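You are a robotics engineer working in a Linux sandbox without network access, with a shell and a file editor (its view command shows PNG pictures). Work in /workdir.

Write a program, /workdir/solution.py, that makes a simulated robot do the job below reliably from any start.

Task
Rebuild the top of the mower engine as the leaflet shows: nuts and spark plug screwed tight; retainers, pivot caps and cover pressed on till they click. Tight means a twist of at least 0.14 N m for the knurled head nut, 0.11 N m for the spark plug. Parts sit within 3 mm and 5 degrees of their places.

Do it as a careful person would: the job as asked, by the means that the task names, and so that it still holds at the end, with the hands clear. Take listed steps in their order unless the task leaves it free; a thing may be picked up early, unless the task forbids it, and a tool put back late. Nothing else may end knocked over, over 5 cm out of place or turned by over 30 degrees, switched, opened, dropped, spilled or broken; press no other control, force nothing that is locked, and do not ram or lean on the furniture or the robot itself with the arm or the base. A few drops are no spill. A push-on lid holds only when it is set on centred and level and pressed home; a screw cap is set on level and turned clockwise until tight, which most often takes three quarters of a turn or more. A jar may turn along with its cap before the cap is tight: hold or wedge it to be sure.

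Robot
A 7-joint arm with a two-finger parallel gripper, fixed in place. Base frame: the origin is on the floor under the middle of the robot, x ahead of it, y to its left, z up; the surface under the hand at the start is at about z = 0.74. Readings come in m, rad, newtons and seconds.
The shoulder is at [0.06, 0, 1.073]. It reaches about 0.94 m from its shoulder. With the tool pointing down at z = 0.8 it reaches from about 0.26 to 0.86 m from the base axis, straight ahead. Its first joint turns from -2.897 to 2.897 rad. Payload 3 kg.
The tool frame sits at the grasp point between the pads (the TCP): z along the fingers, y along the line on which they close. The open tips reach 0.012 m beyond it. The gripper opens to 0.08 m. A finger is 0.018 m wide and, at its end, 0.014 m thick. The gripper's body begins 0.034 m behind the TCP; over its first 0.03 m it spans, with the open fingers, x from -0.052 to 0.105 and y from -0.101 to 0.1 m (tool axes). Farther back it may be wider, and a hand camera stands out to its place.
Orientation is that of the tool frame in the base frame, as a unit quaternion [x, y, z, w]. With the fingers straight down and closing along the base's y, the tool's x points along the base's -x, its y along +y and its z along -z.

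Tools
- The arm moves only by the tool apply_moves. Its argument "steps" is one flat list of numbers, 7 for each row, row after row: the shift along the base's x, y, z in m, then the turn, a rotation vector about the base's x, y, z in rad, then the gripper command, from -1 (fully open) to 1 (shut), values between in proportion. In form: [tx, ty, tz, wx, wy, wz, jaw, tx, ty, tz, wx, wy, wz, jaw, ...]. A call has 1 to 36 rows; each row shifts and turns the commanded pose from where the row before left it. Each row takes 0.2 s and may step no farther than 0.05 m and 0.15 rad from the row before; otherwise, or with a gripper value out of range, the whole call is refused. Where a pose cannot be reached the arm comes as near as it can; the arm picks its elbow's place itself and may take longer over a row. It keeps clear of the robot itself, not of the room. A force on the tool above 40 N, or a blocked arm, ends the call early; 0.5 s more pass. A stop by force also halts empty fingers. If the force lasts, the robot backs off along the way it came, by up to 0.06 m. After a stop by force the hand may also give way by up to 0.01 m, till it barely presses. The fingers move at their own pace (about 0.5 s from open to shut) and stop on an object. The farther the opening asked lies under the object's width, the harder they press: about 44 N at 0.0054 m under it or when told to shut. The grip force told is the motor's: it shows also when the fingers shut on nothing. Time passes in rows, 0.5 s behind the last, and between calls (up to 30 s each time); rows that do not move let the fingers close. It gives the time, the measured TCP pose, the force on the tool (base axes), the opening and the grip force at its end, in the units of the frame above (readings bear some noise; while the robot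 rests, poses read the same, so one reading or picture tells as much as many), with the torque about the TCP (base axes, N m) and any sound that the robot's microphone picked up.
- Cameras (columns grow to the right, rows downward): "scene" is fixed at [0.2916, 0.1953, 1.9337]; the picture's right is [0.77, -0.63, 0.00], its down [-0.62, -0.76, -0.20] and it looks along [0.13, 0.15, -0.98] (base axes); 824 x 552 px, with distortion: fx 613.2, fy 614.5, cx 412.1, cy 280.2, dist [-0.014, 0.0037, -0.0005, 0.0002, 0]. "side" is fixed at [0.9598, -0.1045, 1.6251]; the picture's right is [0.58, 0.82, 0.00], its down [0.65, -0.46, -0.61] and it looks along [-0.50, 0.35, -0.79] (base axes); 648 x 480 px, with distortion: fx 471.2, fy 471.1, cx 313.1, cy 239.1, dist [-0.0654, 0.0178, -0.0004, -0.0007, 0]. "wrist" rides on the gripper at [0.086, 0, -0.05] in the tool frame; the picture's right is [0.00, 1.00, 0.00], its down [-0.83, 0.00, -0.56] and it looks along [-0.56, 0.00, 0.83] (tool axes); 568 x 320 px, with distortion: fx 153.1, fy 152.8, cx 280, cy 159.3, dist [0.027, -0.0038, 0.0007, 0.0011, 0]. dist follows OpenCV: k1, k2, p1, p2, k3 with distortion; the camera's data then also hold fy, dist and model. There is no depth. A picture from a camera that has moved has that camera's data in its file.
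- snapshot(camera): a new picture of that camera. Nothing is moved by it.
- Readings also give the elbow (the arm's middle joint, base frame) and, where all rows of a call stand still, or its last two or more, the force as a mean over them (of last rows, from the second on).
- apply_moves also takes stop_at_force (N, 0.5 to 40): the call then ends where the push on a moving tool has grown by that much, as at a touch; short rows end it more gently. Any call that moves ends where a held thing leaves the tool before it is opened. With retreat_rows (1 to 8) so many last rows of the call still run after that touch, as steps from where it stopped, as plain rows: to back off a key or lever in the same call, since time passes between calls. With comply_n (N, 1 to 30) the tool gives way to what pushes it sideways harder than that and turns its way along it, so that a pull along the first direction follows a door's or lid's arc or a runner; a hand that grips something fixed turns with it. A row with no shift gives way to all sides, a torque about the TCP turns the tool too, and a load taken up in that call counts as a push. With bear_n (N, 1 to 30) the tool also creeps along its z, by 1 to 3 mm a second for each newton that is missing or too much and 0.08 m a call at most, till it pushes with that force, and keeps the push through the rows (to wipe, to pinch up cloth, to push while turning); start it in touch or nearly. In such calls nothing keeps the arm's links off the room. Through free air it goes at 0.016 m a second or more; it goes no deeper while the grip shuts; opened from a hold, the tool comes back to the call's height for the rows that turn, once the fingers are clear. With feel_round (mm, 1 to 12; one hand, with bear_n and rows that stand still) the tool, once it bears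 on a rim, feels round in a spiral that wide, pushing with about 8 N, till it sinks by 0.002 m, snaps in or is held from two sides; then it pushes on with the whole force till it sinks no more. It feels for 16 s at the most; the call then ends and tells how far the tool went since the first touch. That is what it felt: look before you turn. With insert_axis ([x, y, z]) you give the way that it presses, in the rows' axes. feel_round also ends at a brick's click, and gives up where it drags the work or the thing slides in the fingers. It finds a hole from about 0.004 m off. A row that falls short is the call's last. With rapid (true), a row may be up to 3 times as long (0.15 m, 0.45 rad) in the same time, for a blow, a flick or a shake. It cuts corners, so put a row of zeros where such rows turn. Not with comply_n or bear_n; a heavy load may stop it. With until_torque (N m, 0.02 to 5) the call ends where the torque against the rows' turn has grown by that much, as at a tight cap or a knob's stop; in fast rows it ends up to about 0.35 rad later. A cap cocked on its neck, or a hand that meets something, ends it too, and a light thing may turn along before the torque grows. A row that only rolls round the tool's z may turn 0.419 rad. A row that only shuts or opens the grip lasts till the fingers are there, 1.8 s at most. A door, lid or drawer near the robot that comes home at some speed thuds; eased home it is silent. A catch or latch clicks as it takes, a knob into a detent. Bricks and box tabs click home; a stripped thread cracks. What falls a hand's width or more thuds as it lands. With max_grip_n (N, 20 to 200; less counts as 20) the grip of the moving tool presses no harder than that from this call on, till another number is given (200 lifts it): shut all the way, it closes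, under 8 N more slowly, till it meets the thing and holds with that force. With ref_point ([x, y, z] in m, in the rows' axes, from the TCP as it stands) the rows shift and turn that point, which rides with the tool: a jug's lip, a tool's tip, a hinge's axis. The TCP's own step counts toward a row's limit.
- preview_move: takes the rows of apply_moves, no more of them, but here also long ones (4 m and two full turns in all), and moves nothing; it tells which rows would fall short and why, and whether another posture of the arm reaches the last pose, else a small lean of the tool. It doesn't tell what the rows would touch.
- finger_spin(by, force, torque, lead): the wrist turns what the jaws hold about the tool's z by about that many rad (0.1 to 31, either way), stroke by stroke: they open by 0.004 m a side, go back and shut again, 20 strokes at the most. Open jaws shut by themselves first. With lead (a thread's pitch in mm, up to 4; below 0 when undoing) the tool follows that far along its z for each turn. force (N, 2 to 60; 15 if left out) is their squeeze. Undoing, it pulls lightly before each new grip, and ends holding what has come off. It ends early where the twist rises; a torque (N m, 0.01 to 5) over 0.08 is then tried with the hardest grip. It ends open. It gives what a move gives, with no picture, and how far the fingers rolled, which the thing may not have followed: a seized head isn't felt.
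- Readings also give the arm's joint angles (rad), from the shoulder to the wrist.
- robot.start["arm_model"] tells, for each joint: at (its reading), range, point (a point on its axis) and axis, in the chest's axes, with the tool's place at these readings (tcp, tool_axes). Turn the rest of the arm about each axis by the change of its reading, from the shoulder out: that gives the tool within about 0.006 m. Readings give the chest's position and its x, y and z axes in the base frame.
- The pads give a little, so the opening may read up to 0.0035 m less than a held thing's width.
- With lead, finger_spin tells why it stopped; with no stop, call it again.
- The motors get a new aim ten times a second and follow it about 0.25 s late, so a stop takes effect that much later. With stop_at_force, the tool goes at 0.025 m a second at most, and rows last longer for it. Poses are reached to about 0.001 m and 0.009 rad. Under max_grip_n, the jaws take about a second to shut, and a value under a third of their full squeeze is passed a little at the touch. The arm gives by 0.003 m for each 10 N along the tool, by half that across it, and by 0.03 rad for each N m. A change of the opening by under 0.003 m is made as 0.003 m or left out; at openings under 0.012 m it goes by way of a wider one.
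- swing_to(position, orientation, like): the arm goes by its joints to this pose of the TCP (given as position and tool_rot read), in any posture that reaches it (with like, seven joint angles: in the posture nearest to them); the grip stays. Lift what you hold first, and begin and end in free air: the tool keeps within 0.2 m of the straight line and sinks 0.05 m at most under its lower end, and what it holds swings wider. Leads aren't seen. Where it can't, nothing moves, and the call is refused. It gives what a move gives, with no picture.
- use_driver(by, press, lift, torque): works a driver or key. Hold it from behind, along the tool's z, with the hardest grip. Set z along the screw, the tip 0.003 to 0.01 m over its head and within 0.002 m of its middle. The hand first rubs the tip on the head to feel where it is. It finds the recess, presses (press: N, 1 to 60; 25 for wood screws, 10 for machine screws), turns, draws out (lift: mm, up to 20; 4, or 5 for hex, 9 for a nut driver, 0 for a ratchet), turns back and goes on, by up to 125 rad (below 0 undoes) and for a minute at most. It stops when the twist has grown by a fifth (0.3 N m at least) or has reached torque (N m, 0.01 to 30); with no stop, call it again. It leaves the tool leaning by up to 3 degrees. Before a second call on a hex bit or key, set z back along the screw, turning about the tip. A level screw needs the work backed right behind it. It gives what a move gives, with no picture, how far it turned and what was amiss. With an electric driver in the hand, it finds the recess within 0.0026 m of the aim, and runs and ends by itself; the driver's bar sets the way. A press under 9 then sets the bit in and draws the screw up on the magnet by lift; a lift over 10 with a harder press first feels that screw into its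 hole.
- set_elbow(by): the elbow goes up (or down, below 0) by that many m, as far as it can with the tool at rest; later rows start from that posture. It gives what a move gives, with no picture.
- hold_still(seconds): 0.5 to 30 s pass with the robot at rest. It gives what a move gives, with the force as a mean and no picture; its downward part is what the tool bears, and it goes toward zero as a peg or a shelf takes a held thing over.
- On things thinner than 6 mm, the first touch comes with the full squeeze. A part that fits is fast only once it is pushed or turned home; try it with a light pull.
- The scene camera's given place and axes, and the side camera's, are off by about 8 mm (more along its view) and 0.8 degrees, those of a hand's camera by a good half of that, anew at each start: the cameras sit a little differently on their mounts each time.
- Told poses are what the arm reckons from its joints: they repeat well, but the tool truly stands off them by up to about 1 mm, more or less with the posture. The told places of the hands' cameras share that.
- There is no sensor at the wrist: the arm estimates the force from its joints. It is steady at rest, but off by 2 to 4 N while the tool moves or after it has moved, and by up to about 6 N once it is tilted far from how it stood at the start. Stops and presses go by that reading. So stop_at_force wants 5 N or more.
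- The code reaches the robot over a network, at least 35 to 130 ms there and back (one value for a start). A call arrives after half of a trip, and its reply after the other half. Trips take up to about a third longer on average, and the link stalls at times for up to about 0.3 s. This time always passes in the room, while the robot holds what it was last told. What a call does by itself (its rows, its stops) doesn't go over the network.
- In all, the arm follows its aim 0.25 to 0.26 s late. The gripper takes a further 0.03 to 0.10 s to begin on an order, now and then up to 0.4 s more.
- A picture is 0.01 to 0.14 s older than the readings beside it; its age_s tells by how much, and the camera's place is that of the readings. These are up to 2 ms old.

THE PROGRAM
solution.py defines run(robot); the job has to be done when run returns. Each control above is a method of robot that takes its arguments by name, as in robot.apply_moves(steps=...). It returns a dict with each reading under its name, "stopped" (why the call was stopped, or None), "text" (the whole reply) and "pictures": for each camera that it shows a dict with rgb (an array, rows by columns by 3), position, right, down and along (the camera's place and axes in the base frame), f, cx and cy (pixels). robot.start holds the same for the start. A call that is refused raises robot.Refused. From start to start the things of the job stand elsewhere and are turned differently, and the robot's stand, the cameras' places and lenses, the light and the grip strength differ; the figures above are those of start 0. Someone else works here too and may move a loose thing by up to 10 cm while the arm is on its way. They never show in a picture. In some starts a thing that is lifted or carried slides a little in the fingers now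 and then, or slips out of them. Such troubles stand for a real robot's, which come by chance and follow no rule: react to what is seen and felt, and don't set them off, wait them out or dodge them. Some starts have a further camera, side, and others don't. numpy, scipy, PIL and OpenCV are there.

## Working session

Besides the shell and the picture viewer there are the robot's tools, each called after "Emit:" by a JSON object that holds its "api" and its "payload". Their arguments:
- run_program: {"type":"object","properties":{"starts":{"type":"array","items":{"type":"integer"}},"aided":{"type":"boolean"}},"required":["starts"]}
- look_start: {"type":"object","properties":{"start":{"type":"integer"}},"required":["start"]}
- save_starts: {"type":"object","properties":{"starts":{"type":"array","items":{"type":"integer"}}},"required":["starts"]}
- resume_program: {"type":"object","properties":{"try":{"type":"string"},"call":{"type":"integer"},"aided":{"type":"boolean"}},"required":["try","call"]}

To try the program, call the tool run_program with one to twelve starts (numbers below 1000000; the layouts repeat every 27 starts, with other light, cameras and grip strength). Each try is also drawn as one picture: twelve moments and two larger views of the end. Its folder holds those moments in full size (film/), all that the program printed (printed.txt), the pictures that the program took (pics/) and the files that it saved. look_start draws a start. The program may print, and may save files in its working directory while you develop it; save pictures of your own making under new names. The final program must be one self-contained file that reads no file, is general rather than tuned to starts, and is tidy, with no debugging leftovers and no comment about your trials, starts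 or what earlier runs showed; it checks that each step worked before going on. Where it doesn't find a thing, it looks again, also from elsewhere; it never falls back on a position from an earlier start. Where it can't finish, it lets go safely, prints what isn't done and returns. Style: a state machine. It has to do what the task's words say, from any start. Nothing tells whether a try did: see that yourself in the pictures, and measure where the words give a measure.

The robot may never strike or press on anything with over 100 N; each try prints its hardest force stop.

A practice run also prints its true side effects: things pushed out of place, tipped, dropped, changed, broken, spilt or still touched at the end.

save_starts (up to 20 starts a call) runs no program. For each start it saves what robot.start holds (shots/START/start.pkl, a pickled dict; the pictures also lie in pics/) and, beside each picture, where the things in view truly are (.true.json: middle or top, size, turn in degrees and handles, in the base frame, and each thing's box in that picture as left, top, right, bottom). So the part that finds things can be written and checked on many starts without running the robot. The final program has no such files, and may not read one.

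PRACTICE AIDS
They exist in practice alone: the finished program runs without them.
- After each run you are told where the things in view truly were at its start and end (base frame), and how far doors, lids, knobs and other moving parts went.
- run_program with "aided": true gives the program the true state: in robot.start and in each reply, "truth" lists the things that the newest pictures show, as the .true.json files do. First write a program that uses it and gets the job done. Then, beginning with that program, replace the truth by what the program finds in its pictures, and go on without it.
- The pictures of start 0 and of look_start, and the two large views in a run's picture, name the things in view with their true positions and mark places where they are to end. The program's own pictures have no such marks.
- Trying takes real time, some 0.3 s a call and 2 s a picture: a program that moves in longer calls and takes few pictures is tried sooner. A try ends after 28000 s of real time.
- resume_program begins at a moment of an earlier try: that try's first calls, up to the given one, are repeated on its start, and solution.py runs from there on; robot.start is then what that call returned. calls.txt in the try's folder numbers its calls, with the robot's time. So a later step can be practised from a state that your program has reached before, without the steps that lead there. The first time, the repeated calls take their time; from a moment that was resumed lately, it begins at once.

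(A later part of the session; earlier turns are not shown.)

```bash
cd /workdir; cat src/d_*.py src/e_*.py src/f_*.py
```

```text
# ------------------------------------------------------------------------------------------------
# Fitting a drawing to pictures. A drawing is a function of the eye's place in the part's frame. It
# gives rows of point, outward direction, tangent and sign (+1: lighter outside, 0: any contrast).
# ------------------------------------------------------------------------------------------------

def edge_rows(points, outward, tangent, sign):
    points = np.atleast_2d(points)
    return np.column_stack([points, np.broadcast_to(outward, points.shape),
                            np.broadcast_to(tangent, points.shape), np.full(len(points), sign)])


def ring(x, y, z, radius, count=24):
    angle = np.arange(count) * 2 * np.pi / count
    return np.c_[x + radius * np.cos(angle), y + radius * np.sin(angle), np.full(count, z)]


def circle(x, y, z, radius, count, sign):
    outward = ring(0, 0, 0, 1, count)
    return edge_rows(ring(x, y, z, radius, count), outward, np.cross(UP, outward), sign)


def line(a, b, outward, count, sign):
    share = (np.arange(count)[:, None] + 0.5) / count
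    return edge_rows(a + share * np.subtract(b, a), outward, unit(np.subtract(b, a)), sign)


def frame(x0, x1, y0, y1, z, corner, count, sign=0):
    """The straight parts of a rectangle's outline."""
    return np.vstack([line((x0 + corner, y0, z), (x1 - corner, y0, z), (0, -1, 0), count, sign),
                      line((x0 + corner, y1, z), (x1 - corner, y1, z), (0, 1, 0), count, sign),
                      line((x0, y0 + corner, z), (x0, y1 - corner, z), (-1, 0, 0), count, sign),
                      line((x1, y0 + corner, z), (x1, y1 - corner, z), (1, 0, 0), count, sign)])


def rounded(x0, x1, y0, y1, z, corner, count):
    """A rectangle's whole outline with its round corners."""
    arcs = circle(0, 0, z, corner, 16, 0)[np.arange(16) % 4 > 0]
    arcs[:, :2] += np.where(arcs[:, :2] > 0, [x1 - corner, y1 - corner], [x0 + corner, y0 + corner])
    return np.vstack([frame(x0, x1, y0, y1, z, corner, count), arcs])


def flanks(x, y, radius, bottom, top, eye, count):
    """The two side edges of an upright cylinder."""
    toward = np.arctan2(eye[1] - y, eye[0] - x)
    spread = np.arccos(min(radius / np.hypot(eye[0] - x, eye[1] - y), 0.99))
    return np.vstack([line((x, y, bottom) + radius * out, (x, y, top) + radius * out, out, count, 0)
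                      for out in (heading(toward - spread), heading(toward + spread))])


def turned(*profile):
    """Points on a solid of revolution round z, from (radius, z) pairs."""
    return np.vstack([ring(0, 0, z, radius) for radius, z in profile])


def slab(x0, x1, y0, y1, z0, z1, corner):
    """Points on a box with rounded upright edges."""
    return np.vstack([ring(x, y, z, corner, 16) for x in (x0 + corner, x1 - corner)
                      for y in (y0 + corner, y1 - corner) for z in (z0, z1)])


def outline(bodies, eye, spacing, sign=0):
    """The silhouette of a union of convex bodies, each given as points."""
    ahead = unit(np.vstack(bodies).mean(0) - eye)
    across = unit(np.cross(ahead, np.eye(3)[np.argmin(abs(ahead))]))
    basis = np.c_[across, np.cross(ahead, across)]

    def flat(points):
        return np.float32(1000 * ((points - eye) @ basis) / ((points - eye) @ ahead)[:, None])

    hulls = [body[cv2.convexHull(flat(body), returnPoints=False)[:, 0]] for body in bodies]
    rows = []
    for hull in hulls:
        steps = np.roll(hull, -1, 0) - hull
        ends = np.cumsum(np.linalg.norm(np.cross(steps, unit(hull - eye)), axis=1)) + 1e-9
        along = np.arange(spacing / 2, ends[-1], spacing)
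        k = np.searchsorted(ends, along)
        points = hull[k] + steps[k] * (1 - (ends[k] - along) / np.diff(ends, prepend=0)[k])[:, None]
        outward = unit(np.cross(steps[k], points - eye))
        outward *= np.sign(np.sum(outward * (points - hull.mean(0)), 1))[:, None]
        free = np.ones(len(points), bool)
        for other in (flat(h) for h in hulls if h is not hull):
            free &= [cv2.pointPolygonTest(other, tuple(map(float, q)), False) < 0
                     for q in flat(points + 0.5 * outward)]
        rows.append(edge_rows(points, outward, unit(steps[k]), sign)[free])
    return np.vstack(rows)


def unhidden(rows, bodies, eye):
    """The rows that none of the convex bodies hides."""
    keep = np.ones(len(rows), bool)
    for body in bodies:
        ahead = unit(body.mean(0) - eye)
        across = unit(np.cross(ahead, np.eye(3)[np.argmin(abs(ahead))]))
        d = np.vstack([body, rows[:, :3]]) - eye
        depth = d @ ahead
        flat = np.float32(1000 * d @ np.c_[across, np.cross(ahead, across)] / depth[:, None])
        hull = cv2.convexHull(flat[:len(body)])
        keep &= [cv2.pointPolygonTest(hull, tuple(map(float, q)), True) < -8
                 for q in flat[len(body):]]
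    return rows[keep]


def edge_normals(view, pose, rows, camera=None):
    """Each row's pixel and the outward direction of its edge in the picture."""
    at, out, along = view.pixels(pose.points(np.stack(
        [rows[:, :3], rows[:, :3] + 0.1 * rows[:, 3:6], rows[:, :3] + 0.1 * rows[:, 6:9]])), camera)
    normal = unit((along - at)[:, ::-1] * [-1, 1])
    return at, normal * np.sign(np.sum((out - at) * normal, 1))[:, None]


def edge_strength(change, sign):
    return np.where(sign == 0, np.linalg.norm(change, axis=-1) / 1.73, change.mean(-1) * sign)


def find_edges(view, pose, rows, reach, camera):
    """The strongest edge within reach (pixels) of each row: pixel, normal and weight."""
    at, normal = edge_normals(view, pose, rows, camera)
    offsets = np.arange(-reach - 1.5, reach + 1.51, 0.25)
    probes = at[:, None] + offsets[:, None] * normal[:, None]
    profile = view.sample(view.rgb, probes)
    slope = ndimage.gaussian_filter1d(profile, 1.8, axis=1, order=1)[:, 5:-5] * 4
    strength = edge_strength(slope, rows[:, 9:]) * 100 / (profile.mean((1, 2))[:, None] + 30)
    k = np.argmax(strength * (1 - 0.3 * (offsets[5:-5] / reach) ** 2), 1)
    k = np.clip(k, 1, strength.shape[1] - 2)
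    a, b, c = (strength[np.arange(len(k)), k + i] for i in (-1, 0, 1))
    shift = offsets[5:-5][k] + 0.25 * np.clip(0.5 * (a - c) / np.minimum(a - 2 * b + c, -1e-6), -2, 2)
    seen = view.sample(view.open, probes[:, [5, len(offsets) // 2, -6]]).min(1) > 0.99
    found = seen & (b > 2) & (b > 0.97 * np.maximum(a, c))
    return at + normal * shift[:, None], normal, found * np.minimum(b / 9, 1), seen


def contrast(view, poses, rows):
    """How well the picture shows the drawing's edges at each of many poses, from 0 to 1."""
    sides = np.stack([rows[:, :3] - rows[:, 3:6] * 2.5, rows[:, :3] + rows[:, 3:6] * 2.5])
    at = view.pixels(np.array([pose.points(sides) for pose in poses]))
    inner, outer = np.moveaxis(view.sample(view.rgb, at), 1, 0)
    seen = view.sample(view.open, at).min(1)
    strength = edge_strength(outer - inner, rows[:, 9]) / ((outer + inner).mean(-1) / 2 + 30)
    return np.mean(np.clip(strength / 0.2, -0.5, 1) * seen, 1)


FLAT = (0.02, 0.02, 0, 0, 0, 0.3)
FLAT_ANY_HEIGHT = (0.02, 0.02, 0.02, 0, 0, 0.3)
FREE = (0.02, 0.02, 0.02, 0.2, 0.2, 0.3)
ROUND = (0.02, 0.02, 0, 0, 0, 0)


@dataclass
class Fit:
    pose: Pose
    match: float    # share of the edges in sight that lie where the drawing has them
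    seen: float     # share of the drawing that is in sight
    mount: np.ndarray


def fit(views, drawing, pose, freedom, reaches=(5, 3, 2, 1.5), axes=np.eye(3), calibrate=False):
    """Moves pose till the drawing lies on the pictures' edges.

    freedom is how far it is expected to shift along and turn about the given axes (0: not at
    all). With calibrate the offset of the camera on its mount is found along with it.
    """
    count = len(views)
    spread = np.r_[freedom, np.full(6, 0.01 * calibrate), np.tile(np.repeat([3e-4, 6e-4], 3), count)]
    spread = np.maximum(spread, 1e-8)
    x = np.zeros(len(spread))

    def placed(x):
        return Pose(pose.p + axes @ x[:3], turn(axes @ x[3:6], 1) @ pose.R)

    def camera(x, i):
        offset = views[i].mount + x[6:12] + x[12 + 6 * i:18 + 6 * i]
        return views[i].told @ Pose(offset[:3], turn(offset[3:], 1))

    def misses(x, i):
        at, normal = edges[i][:2]
        return np.sum((views[i].pixels(placed(x).points(rows[i][:, :3]), camera(x, i)) - at) * normal, 1)

    for reach in reaches:
        rows = [drawing(placed(x).local(view.camera.p)) for view in views]
        edges = [find_edges(view, placed(x), rows[i], reach, camera(x, i))
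                 for i, view in enumerate(views)]
        slopes = []
        for i in range(count):
            here, slope = misses(x, i), np.zeros((len(rows[i]), len(x)))
            for j in np.flatnonzero(spread[:6] > 1e-8).tolist() + list(range(6, 12)):
                slope[:, j] = (misses(x + 1e-6 * np.eye(len(x))[j], i) - here) / 1e-6
            slope[:, 12 + 6 * i:18 + 6 * i] = slope[:, 6:12]
            slopes.append(slope)
        slope, trust = np.vstack(slopes), np.concatenate([e[2] for e in edges])
        miss = np.concatenate([misses(x, i) for i in range(count)])
        for width in np.array([1, 0.7, 0.5, 0.35, 0.35]) * reach:
            weight = trust / (1 + (miss / width) ** 2) ** 2 / 0.35 ** 2
            step = -np.linalg.solve(slope.T @ (slope * weight[:, None]) + np.diag(spread ** -2.0),
                                    slope.T @ (weight * miss) + x / spread ** 2)
            x, miss = x + step, miss + slope @ step
    seen = np.concatenate([e[3] for e in edges])
    return Fit(placed(x), np.sum((abs(miss) < 0.7) & (trust > 0)) / max(seen.sum(), 1), seen.mean(),
               views[0].mount + x[6:12])


# ------------------------------------------------------------------------------------------------
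# The engine and its parts. Round parts have their origin at the foot of their axis; the block,
# the gasket and the head have it on their top face.
# ------------------------------------------------------------------------------------------------

TABLE_GUESS = 0.74
DECK = 160.0        # the block's top face over the table
STUDS = [(-48, 33), (48, 33), (48, -33), (-48, -33)]
SIDES = (16, -16)   # x of the two valves, rocker posts and push rods
POST_Y, ROD_Y, PLUG_Y = 27, 54, -34
ROD_LENGTH = 126


def deck_drawing(eye):
    return np.vstack([frame(-60, 60, -49, 69, 0, 12, 10), circle(0, 0, 0, 18.5, 20, 1)]
                     + [circle(x, ROD_Y, 0, 3.5, 8, 1) for x in SIDES]
                     + [flanks(x, y, 3.7, 8, 40, eye, 4) for x, y in STUDS])


def gasket_drawing(eye):
    holes = np.vstack([circle(0, 0, 0, 33, 24, 0)] + [circle(x, y, 0, 4.4, 8, 0) for x, y in STUDS]
                      + [circle(x, ROD_Y, 0, 4.2, 6, 0) for x in SIDES])
    holes[:, 3:6] *= -1
    rows = np.vstack([rounded(-60, 60, -49, 69, 0, 12, 10), holes])
    rows[np.sum(rows[:, 3:6] * (eye - rows[:, :3]), 1) > 0, 2] = -1.5
    return rows


def stand_drawing(eye):
    return np.vstack([frame(30, 40, -40, 60, -1.5, 2, 12, -1), frame(-40, -30, -40, 60, -1.5, 2, 12, -1),
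                      line((-28, 2, -8.5), (28, 2, -8.5), (0, -1, 0), 8, -1),
                      line((-28, 18, -8.5), (28, 18, -8.5), (0, 1, 0), 8, -1)])


def head_drawing(eye):
    return np.vstack([frame(-60, 60, -49, 67, 0, 12, 8), circle(0, PLUG_Y, 0, 7.2, 14, 1),
                      frame(-29.5, 29.5, -13.5, 67.5, 10, 3, 6)]
                     + [circle(x, y, 0, 4.35, 8, 1) for x, y in STUDS])


def silhouette(*bodies, spacing=3.0, marks=()):
    return lambda eye: np.vstack([outline(bodies, eye, spacing), *marks])


def holder_drawing(eye):
    return np.vstack([frame(-80, 80, -30, 30, 23, 2, 8), circle(-55, 0, 23, 7, 16, 1)])


def leaflet_drawing(eye):
    return np.vstack([line((-210, 0, 3), (210, 0, 3), (0, -1, 0), 30, 0)]
                     + [line((x, 10, 17), (x, 75, 130), (np.sign(x), 0, 0), 10, 0) for x in (-216, 216)])


def upright(radius, bottom, top, x=0, y=0):
    return (x, y, bottom), (x, y, top), radius


def box(x0, x1, y0, y1, z0, z1, corner=0):
    return (x0 + corner, y0 + corner, z0), (x1 - corner, y1 - corner, z1), corner


def at(x=0.0, y=0.0, z=0.0, R=np.eye(3)):
    return Pose(np.array([x, y, z]) * MM, R)


@dataclass(eq=False)
class Kind:
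    name: str
    count: int
    drawing: object
    boxes: list             # (low corner, high corner, swelling) of the solids that cover it
    colour: str = ""        # its patch of colour as it lies on the table: half sizes and height
    half: tuple = ()
    level: float = 8.0
    rest: Pose = field(default_factory=at)      # its frame in that of the patch, on the table
    ways: int = 1           # in how many ways round the patch can be read

    @property
    def round(self):
        return len(self.half) == 1

    @property
    def core(self):
        """Points round its largest solid, a little inside it."""
        low, high, radius = max(self.boxes, key=lambda b: np.prod(np.subtract(b[1], b[0]) + [2 * b[2], 2 * b[2], 0]))
        return np.vstack([ring(*corner, max(radius - 1.5, 0), 8) for corner in box_points(low, high)])


BLOCK = Kind("block", 1, deck_drawing,
             [box(-122, 122, -84, 108, -160, -148), box(-78, 90, -68, 78, -148, -50, 10),
              box(-62, 62, -52, 72, -50, 0, 10), box(-115, 130, -8, 18, -113, -87)]
             + [upright(4, 0, 44, x, y) for x, y in STUDS])
LEAFLET = Kind("leaflet", 1, leaflet_drawing,
               [box(-218, 218, 15.2 * k - 3, 190, 26.6 * k, 26.6 * k + 27) for k in range(10)])
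HEAD = Kind("head", 1, head_drawing,
            [box(-60, 60, -49, 69, -34, 0, 10), box(-29.5, 29.5, -13.5, 67.5, 0, 10)]
            + [upright(r, z0, z1, x, y) for x in SIDES
               for y, r, z0, z1 in ((POST_Y, 6.4, 0, 30), (POST_Y, 3.75, 30, 46), (0, 4.5, 0, 29))],
            "grey", (60, 59), 34, at(0, -9, 34), 4)
GASKET = Kind("gasket", 1, gasket_drawing, [box(-60, 60, -49, 69, -1.5, 0, 10)],
              "copper", (60, 59), 15, at(0, -10, 15.3), 4)
STAND = Kind("gasket's stand", 1, stand_drawing, [box(-50, 60, -42, 62, -15.3, -1.5)])
COVER = Kind("cover", 1, silhouette(slab(-33.2, 33.2, -44.4, 44.4, 0, 55, 2), spacing=6),
             [box(-33.2, 33.2, -44.4, 44.4, 0, 55), upright(9, 55, 69)], "black", (33, 44), 45, ways=4)
HOLDER = Kind("rod holder", 1, holder_drawing, [box(-80, 80, -30, 30, 0, 23)],
              "pale", (80, 30), 23, ways=2)
ROD = Kind("push rod", 2, silhouette(turned((3, 25), (3, ROD_LENGTH)), spacing=5),
           [upright(3, 0, ROD_LENGTH)])
ROCKER = Kind("rocker", 2, silhouette(slab(-8, 8, -33, 33, 0, 10, 2), spacing=4),
              [box(-8, 8, -33, 33, 0, 10)], "black", (8, 33))
PLUG = Kind("spark plug", 1,
            silhouette(turned((6.5, 0), (6.5, 12)), turned((9, 12), (9, 17)), turned((10.8, 17), (10.8, 32)),
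                       turned((6.7, 32), (5.7, 62)), turned((3, 62), (3, 70))),
            [upright(6.5, 0, 12), upright(11.5, 12, 32), upright(6.7, 32, 70)],
            "grey", (8, 33), 10, at(0, 35, 10, turn([1, 0, 0], 90 * DEG)), 2)
NUT = Kind("nut", 4, silhouette(turned((10, 0), (10, 3)), turned((9, 3), (9, 18))),
           [upright(10, 0, 18)], "brass", (9.5,))
SPRING = Kind("spring", 2, silhouette(turned((10.4, 0), (10.4, 20))), [upright(10.4, 0, 20)],
              "blue", (10.4,))
RETAINER = Kind("retainer", 2, silhouette(turned((10.5, 0), (10.5, 8))), [upright(10.5, 0, 8)],
                "grey", (10.5,))
CAP = Kind("pivot cap", 2, silhouette(turned((6, 0), (6, 6)), turned((7.3, 6), (7.3, 15.5)), spacing=2.5),
           [upright(7.3, 0, 15.5)], "red", (7.3,))
LOOSE = (HEAD, GASKET, COVER, ROCKER, PLUG, NUT, SPRING, CAP, RETAINER)


@dataclass(eq=False)
class Thing:
    kind: Kind
    pose: Pose

    @property
    def solids(self):
        return [Solid(self.pose, *shape) for shape in self.kind.boxes]

    @property
    def patch(self):
        return self.pose @ self.kind.rest.inverse()


def solids_of(things):
    return [solid for thing in things for solid in thing.solids]


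# ------------------------------------------------------------------------------------------------
# Finding things
# ------------------------------------------------------------------------------------------------

def find_deck(view, table):
    """The pose of the block's top face, known by the dark disc of its piston, or None."""
    sheet = Sheet([view], np.r_[view.camera.p[:2], table + DECK * MM], 460, 2.0)
    light = sheet.blend(lambda v: v.tint[..., 2])
    radius = np.linalg.norm(sheet.offsets(45), axis=-1)
    disc = radius < 46
    pattern = np.interp(radius, [17, 20, 31, 35], [-1.0, -0.55, -0.55, 0.0])
    pattern = np.float32((pattern - pattern[disc].mean()) * disc)
    mean, seen = sheet.mean(light, disc)
    spread = np.maximum(sheet.mean(light ** 2, disc)[0] - mean ** 2, 0) + 1e-3
    score = cv2.filter2D(light, -1, pattern) / np.sqrt(spread * np.sum(pattern ** 2) * disc.sum())
    score *= (seen > 0.99) & (sheet.mean(sheet.share("grey", "black"), disc)[0] > 0.8)
    if score.max() < 0.6:
        return None
    middle = sheet.point(*np.unravel_index(score.argmax(), score.shape))
    poses = [Pose.flat(*middle, yaw * DEG) for yaw in range(0, 360, 3)]
    rows = np.vstack([frame(-60, 60, -49, 69, 0, 12, 10)] + [circle(x, ROD_Y, 0, 3.5, 8, 1) for x in SIDES])
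    found = fit([view], deck_drawing, poses[np.argmax(contrast(view, poses, rows))], FLAT_ANY_HEIGHT)
    return found.pose if found.match > 0.5 else None


class Table:
    """The table's top within reach: all but stretches without wood that are wider than any part."""

    def __init__(self, views, deck, shoulder):
        self.top = deck(z=-DECK)[2]
        self.sheet = Sheet(views, deck(z=-DECK), 800, 4.0, Thing(BLOCK, deck).solids)
        bare = self.sheet.share("wood", "shade", "pale") < 0.5
        wide = ndimage.distance_transform_edt(bare, self.sheet.step) > 75
        self.inland = np.minimum(ndimage.distance_transform_edt(~wide, self.sheet.step) - 75,
                                 980 - np.linalg.norm((self.sheet.points - shoulder)[..., :2], axis=-1) / MM)

    def margin(self, points):
        """How far (mm) the points lie inside the table's top."""
        cells = (np.asarray(points) - self.sheet.middle)[..., :2] / MM / self.sheet.step
        return ndimage.map_coordinates(self.inland, np.moveaxis(cells + self.sheet.size // 2, -1, 0),
                                       order=1, cval=-1)


def find_leaflet(table, deck):
    """The leaflet on its stand, known by the long edge between its paper and the table, or None."""
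    sheet = table.sheet
    allowed = np.all(abs(deck.local(sheet.points) - [0, 175, -DECK]) < [550, 275, 1], -1)
    paper, wood = sheet.share("grey", "black"), sheet.share("wood", "shade", "pale")
    offsets, found = sheet.offsets(250), []
    for yaw in deck.yaw + np.arange(-45, 46, 2) * DEG:
        x, y, _ = np.moveaxis(offsets @ turn(UP, yaw), -1, 0)
        score = (allowed * sheet.mean(paper, (abs(x) < 212) & (abs(y - 16) < 12))[0]
                 * sheet.mean(wood, (abs(x) < 216) & (abs(y + 12) < 8))[0]
                 * (1 + sheet.mean(wood, (abs(abs(x) - 232) < 10) & (abs(y - 6) < 10))[0]) / 2)
        found.append((score.max(), Pose(sheet.point(*np.unravel_index(score.argmax(), score.shape)),
                                        turn(UP, yaw))))
    score, pose = max(found, key=lambda pair: pair[0])
    return Thing(LEAFLET, fit(sheet.views, leaflet_drawing, pose, FLAT).pose) if score > 0.55 else None


def patches(sheet, kind, table):
    """(score, pose on the table) where a patch of the kind's colour and shape stands out."""
    own, wood = sheet.share(kind.colour), sheet.share("wood", "shade", "pale")
    allowed = table.margin(sheet.points) > 8
    margin = 2 + 0.1 * min(kind.half)
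    offsets = sheet.offsets(np.linalg.norm(kind.half) + 3 * margin + 6)
    best, best_yaw = np.zeros_like(own), np.zeros_like(own)
    for yaw in [0] if kind.round else np.arange(0, np.pi, min(12 * DEG, 8 / max(kind.half))):
        local = abs(offsets @ turn(UP, yaw))[..., :2]
        out = np.linalg.norm(local, axis=-1) - kind.half if kind.round else (local - kind.half).max(-1)
        inner, outer = (out < -margin / 2) & (out > -22), (out > margin) & (out < 2 * margin + 4)
        inside, seen = sheet.mean(own, inner)
        score = ((inside - sheet.mean(own, outer)[0]) * (seen > 0.5) * allowed
                 * np.interp(sheet.mean(wood, outer)[0], [0.4, 0.72], [0, 1]))
        best_yaw[score > best] = yaw
        best = np.maximum(best, score)
    for _ in range(kind.count + 2):
        cell = np.unravel_index(best.argmax(), best.shape)
        if best[cell] > 0.35:
            yield best[cell], Pose.flat(*sheet.point(*cell)[:2], table.top, best_yaw[cell])
        cv2.circle(best, (int(cell[1]), int(cell[0])), int(max(*kind.half, 16) / sheet.step), 0, -1)


def nearest_views(views, point, hiding, count):
    """The closest few views that have the point in sight."""
    clear = [view for view in views
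             if view.sample(view.clear_of(hiding), view.pixels(point[None]))[0] > 0.99]
    return sorted(clear, key=lambda view: np.linalg.norm(view.camera.p - point))[:count]


def find_things(views, wanted, known, table, middle, half):
    """Things lying on the table round middle, beside the known ones; wanted has counts by kind."""
    found = []
    for kind, count in wanted.items():
        hiding = solids_of(known + found)
        sheet = Sheet(views, np.r_[middle[:2], table.top + kind.level * MM], half,
                      2.5 if min(kind.half) < 12 else 5.0, hiding)
        rated = []
        for score, patch in patches(sheet, kind, table):
            pose = patch @ kind.rest
            near = nearest_views(views, patch(z=kind.level), hiding, 3)
            if near and not kind.round:
                best = max((fit(near, kind.drawing, patch.moved(yaw=2 * np.pi * way / kind.ways) @ kind.rest,
                                FLAT, (5, 3, 2, 1.5)) for way in range(kind.ways)), key=lambda f: f.match)
                score, pose = score * min(best.match / 0.7, 1), best.pose
            rated.append((score, Thing(kind, pose)))
        rated.sort(key=lambda pair: -pair[0])
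        found += [thing for score, thing in rated[:count] if score > 0.4]
    return found


def colour_share(view, thing):
    """How much of what shows inside the thing's outline has the thing's colour."""
    mask = np.zeros_like(view.open)
    view.paint(mask, thing.pose.points(thing.kind.core), 1.0)
    mask *= view.open
    return np.sum(mask * view.coloured(thing.kind.colour)) / (mask.sum() + 1)


def pinpoint(view, thing, reach=8):
    """The best fit of the thing's drawing within reach (mm) of where it is thought to be."""
    kind, fits = thing.kind, []
    shifts = lattice(*[np.arange(-reach, reach + 1, 1.0 if kind.round else 2.0)] * 2, (0,), 0)[:, :3]
    for way in range(kind.ways if kind in (HEAD, GASKET, PLUG) else 1):
        pose = thing.patch.moved(yaw=2 * np.pi * way / kind.ways) @ kind.rest
        poses = [pose.shifted(shift * MM) for shift in shifts]
        rows = kind.drawing(pose.local(view.camera.p))
        fits.append(fit([view], kind.drawing, poses[np.argmax(contrast(view, poses, rows))],
                        ROUND if kind.round else FLAT, (3, 2, 1.5) if kind.round else (6, 4, 3, 2, 1.5)))
    return max(fits, key=lambda found: found.match)
```

```bash
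cd /workdir; cat src/g_*.py src/h_*.py
```

```text
# ------------------------------------------------------------------------------------------------
# Moving
# ------------------------------------------------------------------------------------------------

def between(a, b, step, angle):
    """Evenly spaced poses from a (left out) to b, at most step (mm) and angle apart."""
    shift, twist = b.p - a.p, rotvec(b.R @ a.R.T)
    count = int(np.ceil(max(np.linalg.norm(shift) / (step * MM), np.linalg.norm(twist) / angle, 1e-6)))
    return [Pose(a.p + shift * k / count, turn(twist, k / count) @ a.R) for k in range(1, count + 1)]


class Arm:
    """The robot's controls in terms of poses and millimetres, and its latest readings."""

    SHUT = 0.0

    def __init__(self, robot):
        self.robot = robot
        self.chain = Chain(robot.start)
        self.mount = np.zeros(6)
        self.read(robot.start)
        self.aim, self.aim_known = self.pose, False
        self.opening = min(self.gap, 80.0) if robot.start["grip_force"] < 3 else self.SHUT
        self.eye = self.pose.inverse() @ View(robot.snapshot(camera="wrist")["pictures"]["wrist"]).told

    def read(self, reply):
        self.reply = reply
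        self.pose = Pose(reply["position"], Rotation.from_quat(reply["tool_rot"]).as_matrix())
        self.joints = np.array(reply["joint angles"])
        self.gap = reply["finger_gap"] / MM
        self.force = np.array(reply.get("mean force", reply["ft_force"]))
        self.twist = reply["wrist_torque"][2]
        self.stopped = reply["stopped"]
        self.snapped = any(word in str(reply.get("heard", "")) for word in ("snap", "click"))

    def send(self, stops, **options):
        """Runs one row for each (pose, opening); False if the robot stopped short."""
        for first in range(0, len(stops), 36):
            steps = []
            for pose, opening in stops[first:first + 36]:
                steps += [*(pose.p - self.aim.p), *rotvec(pose.R @ self.aim.R.T), 1 - opening / 40]
                self.aim, self.opening = pose, opening
            self.read(self.robot.apply_moves(steps=[float(v) for v in steps], **options))
            if self.stopped or "bear_n" in options:
                self.aim, self.aim_known = self.pose, False
            if self.stopped:
                return False
        return True

    def follow(self, poses, step=40.0, **options):
        """Goes along straight lines through the poses; False if the robot stopped short."""
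        rows = [self.aim]
        for pose in poses:
            rows += between(rows[-1], pose, step, 0.14) + [pose]
        return self.send([(pose, self.opening) for pose in rows[1:] + rows[-1:]], **options)

    def glide(self, *poses, step=40.0):
        """Goes through free air, and learns from the readings where the commanded pose stands."""
        if not self.follow(poses, step):
            raise Trouble("the arm was stopped on its way")
        shift, twist = self.pose.p - self.aim.p, rotvec(self.pose.R @ self.aim.R.T)
        if np.linalg.norm(shift) > 20 * MM:
            self.aim = self.pose
            raise Trouble("the arm fell short of its goal")
        gain = 0.4 if self.aim_known and np.linalg.norm(shift) < 2 * MM else 1.0
        self.aim = Pose(self.aim.p + gain * shift, turn(twist, gain) @ self.aim.R)
        self.aim_known = True

    def settle(self, pose, step=40.0):
        """Glides to the pose and corrects what is left."""
        for _ in range(3):
            self.glide(pose, step=step)
            if (np.linalg.norm(self.pose.p - pose.p) < 0.55 * MM
                    and np.linalg.norm(rotvec(self.pose.R @ pose.R.T)) < 0.009):
                break

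    def touch(self, pose, newtons=6.0, step=4.0):
        """Goes slowly toward the pose; True if it met something on the way."""
        return not self.follow([pose], step, stop_at_force=newtons)

    def press(self, newtons, rows=10, **options):
        """Bears on the work along the fingers; True if it was heard to click home."""
        self.send([(self.aim, self.opening)] * rows, bear_n=newtons, **options)
        return self.snapped

    def rolls(self, start, angle, opening):
        """Rows that turn an upright tool about its own axis and let it come to rest."""
        count = int(abs(angle) / 0.4) + 1
        return [(start.spun(angle * min(k, count) / count), opening) for k in range(1, count + 2)]

    def swing(self, pose, joints):
        try:
            self.read(self.robot.swing_to(
                position=pose.p.tolist(), orientation=Rotation.from_matrix(pose.R).as_quat().tolist(),
                like=joints.tolist()))
        except self.robot.Refused as refusal:
            raise Trouble(f"a swing was refused: {refusal}") from refusal
        self.aim, self.aim_known = self.pose, False
        if self.stopped:
            raise Trouble("a swing was stopped")

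    def grip(self, opening, **options):
        self.send([(self.aim, float(np.clip(opening, 0, 80)))], **options)

    def look(self):
        picture = self.robot.snapshot(camera="wrist")["pictures"]["wrist"]
        return View(picture, self.mount, self.pose, self.gap)

    def viewpoint(self, target, yaw, pitch, distance):
        """The tool pose that has the target in the middle of the picture, distance (mm) away."""
        R = pointing(yaw, pitch)
        return Pose(target - R @ self.eye(0, 0, distance), R)


# ------------------------------------------------------------------------------------------------
# Grasps
# ------------------------------------------------------------------------------------------------

@dataclass(eq=False)
class Grasp:
    tool: Pose          # the tool in the thing's frame before the jaws close ...
    held: Pose          # ... and after they have pulled the thing straight
    width: float
    opening: float
    cost: float = 0.0


@dataclass
class Seat:
    """A place where the jaws can close on a thing, in the frame of its patch on the table."""
    width: float
    tips: float         # height of the finger tips, and the highest that still gives a hold
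    highest: float
    yaws: tuple
    ys: tuple = (0,)
    spare: float = 9.0
    skew: float = 0.0   # degrees by which the closing jaws may turn the thing
    cost: float = 0.0

    def grasp(self, kind, y, yaw, pitch, skew=0.0, roll=0.0, aside=0.0, spare=None):
        opening = min(self.width / np.cos(skew) + 18 * abs(np.tan(skew)) + (spare or self.spare), 80)
        along = np.clip(pitch / (6 * DEG), -3.5, 3.5)
        height = max(self.tips, 2 + (9 - abs(along)) * np.sin(abs(pitch))
                     + (opening / 2 + 14 + abs(aside)) * np.sin(abs(roll)))
        if height + self.width / 2 * np.sin(abs(roll)) > self.highest:
            return None
        frame = kind.rest.inverse() @ at(0, y, height)
        held = frame @ at(R=pointing(yaw, pitch)) @ at(-along, 0, -12)
        tool = (frame @ at(R=pointing(yaw + skew, pitch) @ turn([1, 0, 0], roll))
                @ at(-along, aside, -12))
        return Grasp(tool, held, self.width, opening,
                     self.cost + (abs(pitch) / 2 + abs(skew) / 3 + abs(roll)) / DEG + abs(y - self.ys[0]) / 3)


ANY_YAW, ACROSS, ALONG = tuple(range(0, 360, 15)), (90, 270), (0, 180)
SEATS = {
    HEAD: [Seat(59, 35.5, 40, ACROSS, (1,), 15)],
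    COVER: [Seat(66.4, 38, 45, ACROSS, (0,), 14), Seat(18, 58, 63, ANY_YAW, spare=14, skew=8, cost=10)],
    ROCKER: [Seat(16, 2, 7, ACROSS, (0, -12, 12, -23, 23), skew=40),
             Seat(66, 2, 7, ALONG, spare=14, skew=8, cost=10)],
    PLUG: [Seat(13, 3, 8.5, ACROSS, (-10, -20, -30, 33), 11, 35, 10), Seat(23, 3, 8.5, ACROSS, (12,), 9, 30, 10),
           Seat(70, 3, 8.5, ALONG, spare=10, cost=30)],
    ROD: [Seat(6, ROD_LENGTH - 14, ROD_LENGTH, ACROSS, spare=14),
          Seat(6, ROD_LENGTH - 14, ROD_LENGTH, ANY_YAW, spare=14, cost=15)],
    NUT: [Seat(18, 6, 13, ANY_YAW, spare=10, skew=8)],
    SPRING: [Seat(20.8, 11, 14, ANY_YAW, skew=8)],
    RETAINER: [Seat(21, 2, 5.8, ANY_YAW, skew=8)],
    CAP: [Seat(14.6, 7.5, 12, ANY_YAW, skew=8)],
}


def plain_grasps(kind, seats=None, pitches=(0, -10, 10, -20, 18, -30, -40)):
    grasps = [seat.grasp(kind, y, yaw * DEG, pitch * DEG) for seat in seats or SEATS[kind]
              for y in seat.ys for yaw in seat.yaws for pitch in pitches]
    return [grasp for grasp in grasps if grasp]


def mounting_grasps(kind):
    """The holds from which a thing can be put in its place."""
    if kind is PLUG:
        tools = [PLUG.rest.inverse() @ at(0, -13, 16.5, pointing(-90 * DEG, -pitch * DEG)) for pitch in (35, 42, 28)]
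        return [Grasp(tool, tool, 13, 24, 7 * k) for k, tool in enumerate(tools)]
    if kind is ROD:
        return plain_grasps(kind)
    return plain_grasps(kind, [replace(SEATS[kind][0], ys=SEATS[kind][0].ys[:1])], (0,))


def makeshift_grasps(kind, count=5000):
    """Many skewed, leant and lopsided holds, for moving a thing out of a tight corner."""
    dice, grasps = np.random.default_rng(0), []
    for seat in dice.choice(SEATS[kind], count):
        spare = dice.choice([6.0, seat.spare])
        grasps.append(seat.grasp(kind, dice.choice(seat.ys), dice.choice(seat.yaws) * DEG,
                                 dice.uniform(-50, 26) * DEG, dice.uniform(-1, 1) * seat.skew * DEG,
                                 dice.triangular(-16, 0, 16) * DEG * (kind not in (HEAD, COVER)),
                                 dice.uniform(-1, 1) * (spare / 2 - 2), spare))
    return [grasp for grasp in grasps if grasp]


def load_balls(thing):
    """Balls that cover a thing, in the frame in which its pose is given."""
    points = []
    for low, high, radius in thing.kind.boxes:
        ticks = [np.unique(np.linspace(a, b, int((b - a) / 16) + 2)) for a, b in zip(low, high)]
        points.append(lattice(*ticks, 0)[:, :3])
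        points += [ring(*corner, radius, 6) for corner in lattice(*[t[[0, -1]] for t in ticks[:2]], ticks[2], 0)[:, :3]]
    points = np.unique(np.vstack(points), axis=0)
    return np.c_[thing.pose.points(points) / MM, np.full(len(points), 4.0)]


# ------------------------------------------------------------------------------------------------
# Planning
# ------------------------------------------------------------------------------------------------

@dataclass
class Spot:
    """A tool pose with its posture, and the way from there up to where the arm can swing freely."""
    pose: Pose
    joints: np.ndarray
    way: list
    top_joints: np.ndarray


class Planner:
    """Knows where everything stands and finds ways for the arm that keep clear of it."""

    HOVER = 50.0
    SWIVELS = (0.0, 0.45, -0.45, 0.8, -0.8)

    def __init__(self, chain, table, things, care=6.0):
        self.chain, self.table, self.things = chain, table, things
        self.care = care    # the room that the hand's body is given; the arm gets twice as much
        foot = Pose(np.r_[chain.shoulder[:2], table])
        self.body = [Solid(foot, *upright(100, -100, 220)), Solid(foot, *upright(130, 220, 420))]

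    def rate(self, poses, gap, but=(), load=None, seed=None, swivel=None):
        """The room (mm) to spare at each tool pose, below 0 if there is none, and the postures."""
        solids = solids_of(thing for thing in self.things if thing not in but)
        balls = np.array([hand_balls(one, self.care) for one in np.atleast_1d(gap)])
        if load is not None:
            balls = np.concatenate([balls, load_balls(load)[None]], 1)
        radii = balls[0, :, 3]
        centres = (np.array([pose.p for pose in poses])[:, None]
                   + balls[..., :3] @ np.array([pose.R.T for pose in poses]) * MM)
        spare = room(solids + self.body, centres, radii)
        spare[((centres[..., 2] - self.table) / MM - radii).min(1) < -0.5] = -99
        q, some = np.zeros((len(poses), 7)), np.flatnonzero(spare > -10)
        if len(some):
            q[some], good = self.chain.solve([poses[k] for k in some], swivel, seed)
            centres, radii = self.chain.arm_balls(q[some])
            radii = radii + 2 * self.care
            good &= ((centres[..., 2] - self.table) / MM - radii).min(1) > 0
            spare[some] = np.where(good, np.minimum(spare[some], room(solids, centres, radii)), -99)
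        return spare, q

    def passes(self, start, joints, poses, gap, but=(), load=None, margin=0.0):
        """The posture at the end of straight lines through the poses, or None if they are barred."""
        path = [start]
        for pose in poses:
            path += between(path[-1], pose, 12, 0.1)
        spare, q = self.rate(path, gap, but, load, joints)
        smooth = abs(np.diff(q, axis=0)).max() < 0.5
        least = min(max(spare[0], -8) - 0.5, max(spare[-1] - 0.5, 0), margin)
        return q[-1] if smooth and spare[1:].min() >= least else None

    def way_up(self, pose, joints, gap, load=None):
        """A Spot for the pose, or None if there is no way from it up above everything."""
        balls = np.vstack([hand_balls(gap, self.care)] + ([] if load is None else [load_balls(load)]))
        azimuth, radius = self.chain.azimuth(pose.p), self.chain.radius(pose.p)
        lean = rotvec(pose.R @ pointing(bearing(pose.R)).T)
        tops = []
        for aside, wanted, upright_share in itertools.product(
                (0, 0.25, -0.25), (np.clip(radius, 0.38, 0.7), 0.6, 0.48), (0, 1)):
            R = turn(UP, aside) @ turn(lean, -upright_share) @ pose.R
            height = self.table + (320 - ((balls[:, :3] @ R[2]) - balls[:, 3]).min()) * MM
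            tops.append(Pose(np.r_[self.chain.shoulder[:2], max(height, pose.p[2])]
                             + wanted * heading(azimuth + aside), R))
        spare, _ = self.rate(tops, gap, (), load, joints)
        tops = [top for top, free in zip(tops, spare) if free > 0][:8]
        for shift in (0 * UP, 50 * UP, -50 * pose.R[:, 2], 120 * UP, -120 * pose.R[:, 2], 220 * UP):
            first = pose.shifted(shift * MM)
            halfway = self.passes(pose, joints, [first], gap, (), load)
            for top in tops if halfway is not None else ():
                end = self.passes(first, halfway, [top], gap, (), load)
                if end is not None:
                    return Spot(pose, joints, [first, top], end)
        return None

    def first(self, poses, gap, load=None, suits=None):
        """The Spot of the first of the tool poses that has room and whose posture suits, or None."""
        for swivel in self.SWIVELS:
            spare, q = self.rate(poses, gap, (), load, swivel=swivel)
            for k in np.flatnonzero(spare >= 0)[:24]:
                spot = (suits is None or suits(poses[k], q[k])) and self.way_up(poses[k], q[k], gap, load)
                if spot:
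                    return spot
        return None

    def grasps(self, thing, choice, but=()):
        """(grasp, posture) for those of the grasps that have room, the most promising first."""
        for swivel in self.SWIVELS:
            spare, q = self.rate([thing.pose @ grasp.tool for grasp in choice],
                                 [grasp.opening for grasp in choice], (thing, *but), swivel=swivel)
            cost = ([grasp.cost for grasp in choice] + 10 * np.maximum(abs(q[:, 6]) - 2.2, 0)
                    + 30 * np.maximum(1.0 - q[:, 3], 0) - 12 / self.care * np.minimum(spare, 8))
            yield from [(choice[k], q[k]) for k in np.argsort(cost) if spare[k] >= 0][:10]

    def approach(self, thing, grasp, joints, load=None):
        """The Spot from which the tool goes straight to the grasp and comes back, or None."""
        tool = thing.pose @ grasp.tool
        inward = -heading(self.chain.azimuth(tool.p))
        for back in (-tool.R[:, 2], UP, unit(UP + 0.5 * inward), unit(UP - 0.5 * inward)):
            hover = tool.shifted(back * self.HOVER * MM)
            there = self.passes(tool, joints, [hover], grasp.opening, (thing,))
            if there is not None:
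                spot = self.way_up(hover, there, grasp.opening, load)
                if spot:
                    return spot
        return None
```

```bash
cd /workdir; cat src/i_*.py src/k_*.py
```

```text
# ------------------------------------------------------------------------------------------------
# The bench: what stands where, and how the arm gets about, looks, picks up and puts down
# ------------------------------------------------------------------------------------------------

# Places on the table, in the engine's frame, from above which it is looked over.
SURVEYS = ([(0, 170), (190, 130), (380, 20), (220, -100), (-150, -120), (-380, 0), (-200, 110)],
           [(-110, 180), (110, 190), (320, 170), (450, -90), (160, 0), (30, -170), (-170, -10),
            (-330, -120), (-400, 140)])
ROD_SLOTS = (0, 55)


class Bench:
    def __init__(self, robot):
        self.arm = Arm(robot)
        self.chain = self.arm.chain
        self.level, self.deck, self.table = TABLE_GUESS, None, None
        self.fixed, self.loose, self.mounted = [], [], []
        self.kept_free = []             # solids within which nothing is put down
        self.load = self.grasp = None   # the thing in the hand, in the tool's frame, and its grasp
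        self.care = 6.0

    @property
    def things(self):
        return self.fixed + self.loose + self.mounted

    @property
    def planner(self):
        return Planner(self.chain, self.level, self.things, self.care)

    def all_of(self, kind):
        return [thing for thing in self.things if thing.kind is kind]

    # Getting about

    def rise(self):
        """Goes up to where the arm can swing freely."""
        arm = self.arm
        spot = self.planner.way_up(arm.pose, arm.joints, arm.gap, self.load)
        if spot is None:
            arm.touch(arm.pose.shifted(-40 * MM * arm.pose.R[:, 2]), 10, 5)
            spot = self.planner.way_up(arm.pose, arm.joints, arm.gap, self.load)
        if spot is None:
            raise Trouble("there is no free way up")
        arm.glide(*spot.way)

    def travel(self, spot, opening=None):
        arm, way = self.arm, [spot.pose]
        opening = arm.opening if opening is None else opening
        end = None
        if apart(arm.pose.p, spot.pose.p) < 150:
            end = self.planner.passes(arm.pose, arm.joints, way, max(arm.gap, opening), (), self.load, 10)
        if end is None or abs(end - spot.joints).max() > 0.25:
            self.rise()
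            arm.swing(spot.way[-1], spot.top_joints)
            way = spot.way[-2::-1] + way
        arm.opening = opening
        arm.glide(*way)

    def view_from(self, poses):
        """A picture from the first of the tool poses that can be reached, or None."""
        spot = self.planner.first(poses, self.arm.gap, self.load)
        if spot is None:
            return None
        self.travel(spot)
        return self.arm.look()

    def view_of(self, target, distance, pitch=-34, yaws=(0, 180)):
        """A picture of a point from above, or from nearer to the robot if that is out of reach."""
        azimuth = self.chain.azimuth(target)
        return self.view_from([self.arm.viewpoint(target - back * MM * heading(azimuth), azimuth + yaw * DEG,
                                                  pitch * DEG, distance)
                               for back in range(0, 300, 30) for yaw in yaws])

    # Looking

    def locate_block(self):
        """Finds the block, and by its known shape how the camera sits on the hand."""
        ahead, deck = self.chain.azimuth(self.arm.pose.p), None
        for aside in (0, -50, 50, -100, 100):
            target = np.r_[self.chain.shoulder[:2], self.level] + 0.52 * heading(ahead + aside * DEG)
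            view = self.view_of(target, 520, -30)
            deck = view and find_deck(view, self.level)
            if deck:
                break
        if not deck:
            raise Trouble("the engine block is not in sight")
        self.fixed = [Thing(BLOCK, deck)]
        azimuth = self.chain.azimuth(deck.p)
        views = [self.view_from([self.arm.viewpoint(deck(0, 10), azimuth + yaw * DEG, (pitch + more) * DEG, distance)
                                 for more in (0, 10, 20)])
                 for yaw, pitch, distance in ((0, -30, 230), (-90, 0, 190), (0, 0, 165), (90, 0, 190), (180, -10, 190))]
        views = [view for view in views if view]
        for _ in range(4):
            found = fit(views, deck_drawing, deck, FLAT_ANY_HEIGHT, (11, 8, 6, 4, 3, 2, 1.5), calibrate=True)
            deck = found.pose
            for view in views:
                view.mount = found.mount
            if found.match > 0.8:
                break
        if len(views) < 3 or found.match < 0.7:
            raise Trouble("the engine block could not be measured")
        self.arm.mount, self.deck, self.level = found.mount, deck, deck(z=-DECK)[2]
        self.fixed = [Thing(BLOCK, deck)]

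    def survey(self):
        """Finds all that is still to be mounted; looks from other places if something is missing."""
        wanted = {kind: kind.count - sum(thing.kind is kind for thing in self.mounted) for kind in LOOSE}
        wanted = {kind: count for kind, count in wanted.items() if count}
        views = []
        for places in SURVEYS:
            views += [self.view_of(self.deck(x, y, -DECK), 410) for x, y in places]
            views = [view for view in views if view]
            if not self.all_of(LEAFLET):
                self.table = Table(views, self.deck, self.chain.shoulder)
                self.fixed += filter(None, [find_leaflet(self.table, self.deck)])
            self.fixed = [thing for thing in self.fixed if thing.kind is not HOLDER]
            stands = self.all_of(STAND) if GASKET in wanted else []
            known = [thing for thing in self.fixed + self.mounted if thing not in stands]
            found = find_things(views, {HOLDER: 1, **wanted}, known, self.table, self.deck.p, 720)
            self.fixed += [thing for thing in found if thing.kind is HOLDER]
            self.loose = [thing for thing in found if thing.kind is not HOLDER]
            taken = sum(thing.kind is ROD for thing in self.mounted)
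            for holder in self.all_of(HOLDER):
                rods = [Thing(ROD, holder.pose.moved(x, 0, 5)) for x in ROD_SLOTS]
                rods.sort(key=lambda rod: -fit(nearest_views(views, rod.pose(z=80), [], 3), ROD.drawing,
                                               rod.pose, ROUND, (3, 2, 1.5)).match)
                self.loose += rods[:ROD.count - taken]
            if not self.all_of(STAND):
                self.fixed += [Thing(STAND, gasket.pose) for gasket in self.all_of(GASKET)]
            if all(len(self.all_of(kind)) == kind.count for kind in (LEAFLET, ROD, *LOOSE)):
                return

    def view_near(self, thing):
        """A picture from where the hand is, without the other things."""
        others = [other for other in self.loose if other is not thing and other.kind is not ROD]
        return self.arm.look().without(solids_of(others))

    def sight(self, thing):
        """Measures a loose thing from where the hand is; False if it is not where it was."""
        view = self.view_near(thing)
        if thing.kind is ROD:
            found = fit([view], ROD.drawing, thing.pose, (0.002, 0.002, 0, 0.04, 0.04, 0), (8, 6, 4, 3, 2, 1.5))
            found.pose = Pose(found.pose(z=ROD_LENGTH) - ROD_LENGTH * MM * UP, thing.pose.R)
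            share = 1.0
        else:
            found = pinpoint(view, thing)
            share = colour_share(view, Thing(thing.kind, found.pose))
        note("sight", thing.kind.name, match=found.match, seen=found.seen, share=share, moved=apart(found.pose.p, thing.pose.p))
        if found.match < 0.45 or share < 0.35:
            return False
        thing.pose = found.pose
        return True

    def search(self, thing):
        """Looks from higher up for a thing that has been moved."""
        view = self.view_of(thing.patch.p, 330)
        known = [other for other in self.things if other is not thing]
        found = view and find_things([view], {thing.kind: 1}, known, self.table, thing.patch.p, 220)
        if not found:
            raise Trouble(f"the {thing.kind.name} is not where it was")
        thing.pose = found[0].pose

    # Picking up and putting down

    def plan_pick(self, thing, choice, usable=None, planner=None):
        """(grasp, spot above it) for the best of the grasps that can be made and used, or None."""
        planner = planner or self.planner
        for grasp, joints in planner.grasps(thing, choice):
            if usable is None or usable(grasp):
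                spot = planner.approach(thing, grasp, joints, Thing(thing.kind, grasp.held.inverse()))
                if spot:
                    return grasp, spot
        return None

    def pick(self, thing, choice, usable=None):
        """Picks the thing up with one of the grasps; False if none of them can be made."""
        arm, name = self.arm, thing.kind.name
        for _ in range(5):
            plan = self.plan_pick(thing, choice, usable)
            if plan is None:
                return False
            grasp, spot = plan
            planned = thing.pose @ grasp.tool
            self.travel(spot, grasp.opening)
            if not self.sight(thing):
                self.search(thing)
                continue
            tool = thing.pose @ grasp.tool
            spare, _ = self.planner.rate([tool], grasp.opening, (thing,), seed=arm.joints)
            if apart(tool.p, planned.p) < 7 and abs(wrap(bearing(tool.R) - bearing(planned.R))) < 0.2 and spare[0] > -1:
                break
        else:
            raise Trouble(f"the {name} keeps moving")
        back = spot.pose.p - planned.p
        arm.settle(tool.shifted(0.6 * back))
        if arm.touch(tool, 8, 5):
            raise Trouble(f"the fingers met something on their way to the {name}")
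        arm.settle(tool)
        miss = tool.local(arm.pose.p) * [1, 0, 1]
        arm.grip(arm.SHUT)
        note("grip", name, gap=arm.gap, force=arm.reply["grip_force"], miss=miss, cost=grasp.cost)
        if not -3.5 < arm.gap - grasp.width < 3:
            raise Trouble(f"the fingers did not close on the {name} as they should")
        self.loose.remove(thing)
        self.hold(thing.kind, grasp, grasp.held.inverse().shifted(-miss * MM))
        arm.glide(tool.shifted(back), step=15)
        if thing.kind is ROD:
            arm.glide(arm.aim.raised(10))
        return True

    def hold(self, kind, grasp, pose):
        self.load, self.grasp = Thing(kind, pose), grasp

    def let_go(self, opening):
        """Opens the fingers; returns the thing that they held, as it now stands."""
        thing = Thing(self.load.kind, self.arm.pose @ self.load.pose)
        self.load = self.grasp = None
        self.arm.grip(opening)
        return thing

    def free_places(self, kind):
        """Poses on the table with room all round for the kind, the best first."""
        points = self.table.sheet.points[::5, ::5].reshape(-1, 3)
        size, radius = max(kind.half), self.chain.radius(points)
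        points = points[(self.table.margin(points) > 45 + size) & (radius > 0.36) & (radius < 0.76)]
        solids = solids_of(self.things) + self.kept_free
        low, high = (room(solids, (points + height * MM * UP)[:, None], np.zeros(1), enough)
                     for height, enough in ((5, size + 55.0), (90, 130.0)))
        merit = (low + high / 2 - 200 * np.maximum(abs(self.chain.radius(points) - 0.56) - 0.1, 0)
                 - 10 * np.linalg.norm(points - self.arm.pose.p, axis=1))
        best = [k for k in np.argsort(-merit) if low[k] > size + 20][:60:3]
        for point in points[best]:
            yield [Pose.flat(*point, self.chain.azimuth(point) + yaw * DEG) @ kind.rest for yaw in range(0, 360, 30)]

    def put_down(self, handy):
        """Sets the load down on the table at a place from which it is handy to take again."""
        arm, kind, held = self.arm, self.load.kind, self.load.pose.inverse()
        grasp = replace(self.grasp, tool=held, held=held)
        for poses in self.free_places(kind):
            planner = self.planner
            spare, joints = planner.rate([pose @ held for pose in poses], grasp.opening, swivel=0.0)
            for k in np.argsort(abs(joints[:, 4:]).sum(1)):
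                thing = Thing(kind, poses[k])
                spot = spare[k] >= 0 and handy(thing) and planner.approach(thing, grasp, joints[k], self.load)
                if spot:
                    self.travel(spot)
                    tool = thing.pose @ held
                    arm.settle(tool.raised(16))
                    arm.touch(tool.raised(-1), 5, 3)
                    self.let_go(grasp.opening)
                    self.loose.append(thing)
                    arm.glide(arm.aim.shifted(spot.pose.p - tool.p), step=15)
                    return thing
        raise Trouble(f"there is no room to put the {kind.name} down")


# ------------------------------------------------------------------------------------------------
# The job
# ------------------------------------------------------------------------------------------------

class State(Enum):
    LOCATE = auto()     # find the block and calibrate the camera
    SURVEY = auto()     # find the loose parts
    PREPARE = auto()    # move parts that are in the way now or would be out of reach later
    FETCH = auto()      # take the part for the next step
    MOUNT = auto()      # put it in its place and make it fast
    CHECK = auto()      # look whether it sits as it should
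    RECOVER = auto()    # get clear after a step that did not work
    FINISH = auto()     # let go, get clear and tell what is not done
    DONE = auto()


class Job(Fitter):
    PATIENCE = 5        # troubles that are borne within one step

    def __init__(self, robot):
        super().__init__(robot)
        self.steps = list(STEPS)
        self.troubles = 0
        self.state = State.LOCATE

    def run(self):
        while self.state is not State.DONE:
            checkpoint(self)
            try:
                self.state = getattr(self, "on_" + self.state.name.lower())()
            except Trouble as trouble:
                print(f"Trouble: {trouble}.")
                self.troubles += 1
                self.state = State.RECOVER if self.troubles <= self.PATIENCE else State.FINISH

    def on_locate(self):
        self.locate_block()
        return State.SURVEY

    def on_survey(self):
        self.survey()
        return State.FETCH if self.mounted else State.PREPARE

    def on_prepare(self):
        for stand in self.all_of(STAND):
            self.kept_free = [Solid(stand.pose, (-250, -110, -15), (70, 80, 0))]
            for thing in self.in_the_scoops_way(stand):
                self.relocate(thing)
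        ahead = [Thing(HEAD, self.deck.raised(HEAD_TOP)), Thing(PLUG, self.deck.moved(0, PLUG_Y, HEAD_TOP - 12))]
        for thing in [thing for thing in self.loose if thing.kind not in (GASKET, HEAD, ROD)]:
            planner = Planner(self.chain, self.level, self.fixed + ahead)
            if not self.plan_pick(thing, plain_grasps(thing.kind), planner=planner):
                self.relocate(thing)
        return State.FETCH

    def on_fetch(self):
        step = self.steps[0]
        parts = [thing for thing in self.loose if thing.kind is step.kind]
        if not parts:
            raise Trouble(f"no {step.kind.name} is in sight")
        if step.kind is GASKET:
            self.take_gasket(parts[0])
            return State.MOUNT
        for part in parts:
            if self.pick(part, mounting_grasps(step.kind), self.usable(step)):
                return State.MOUNT
        self.relocate(parts[0])
        return State.FETCH

    def on_mount(self):
        self.mount(self.steps[0])
        return State.CHECK

    def on_check(self):
        self.inspect(self.steps[0])
        self.steps.pop(0)
        self.troubles = 0
        return State.FETCH if self.steps else State.FINISH

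    def on_recover(self):
        return State.FINISH

    def on_finish(self):
        if self.steps:
            print("Not done: " + ", ".join(step.kind.name for step in self.steps) + ".")
        else:
            self.rise()
            print("The engine's top is rebuilt.")
        return State.DONE

    def in_the_scoops_way(self, stand):
        path = self.scoop_path(stand.pose)
        return [thing for thing in self.loose if thing.kind not in (GASKET, ROD)
                and Planner(self.chain, self.level, [thing], 10).rate(path, 80, swivel=0.0)[0].min() < 4]

    def relocate(self, thing):
        """Moves a thing to a place from which it can be mounted."""
        kind = thing.kind
        step = next(step for step in self.steps if step.kind is kind)
        note("relocate", kind.name, at=self.deck.local(thing.pose.p))
        for choice in (plain_grasps, makeshift_grasps):
            if self.pick(thing, choice(kind)):
                self.put_down(lambda there: self.plan_pick(there, mounting_grasps(kind), self.usable(step)))
                return
        raise Trouble(f"the {kind.name} cannot be reached")


def run(robot):
    Job(robot).run()
```

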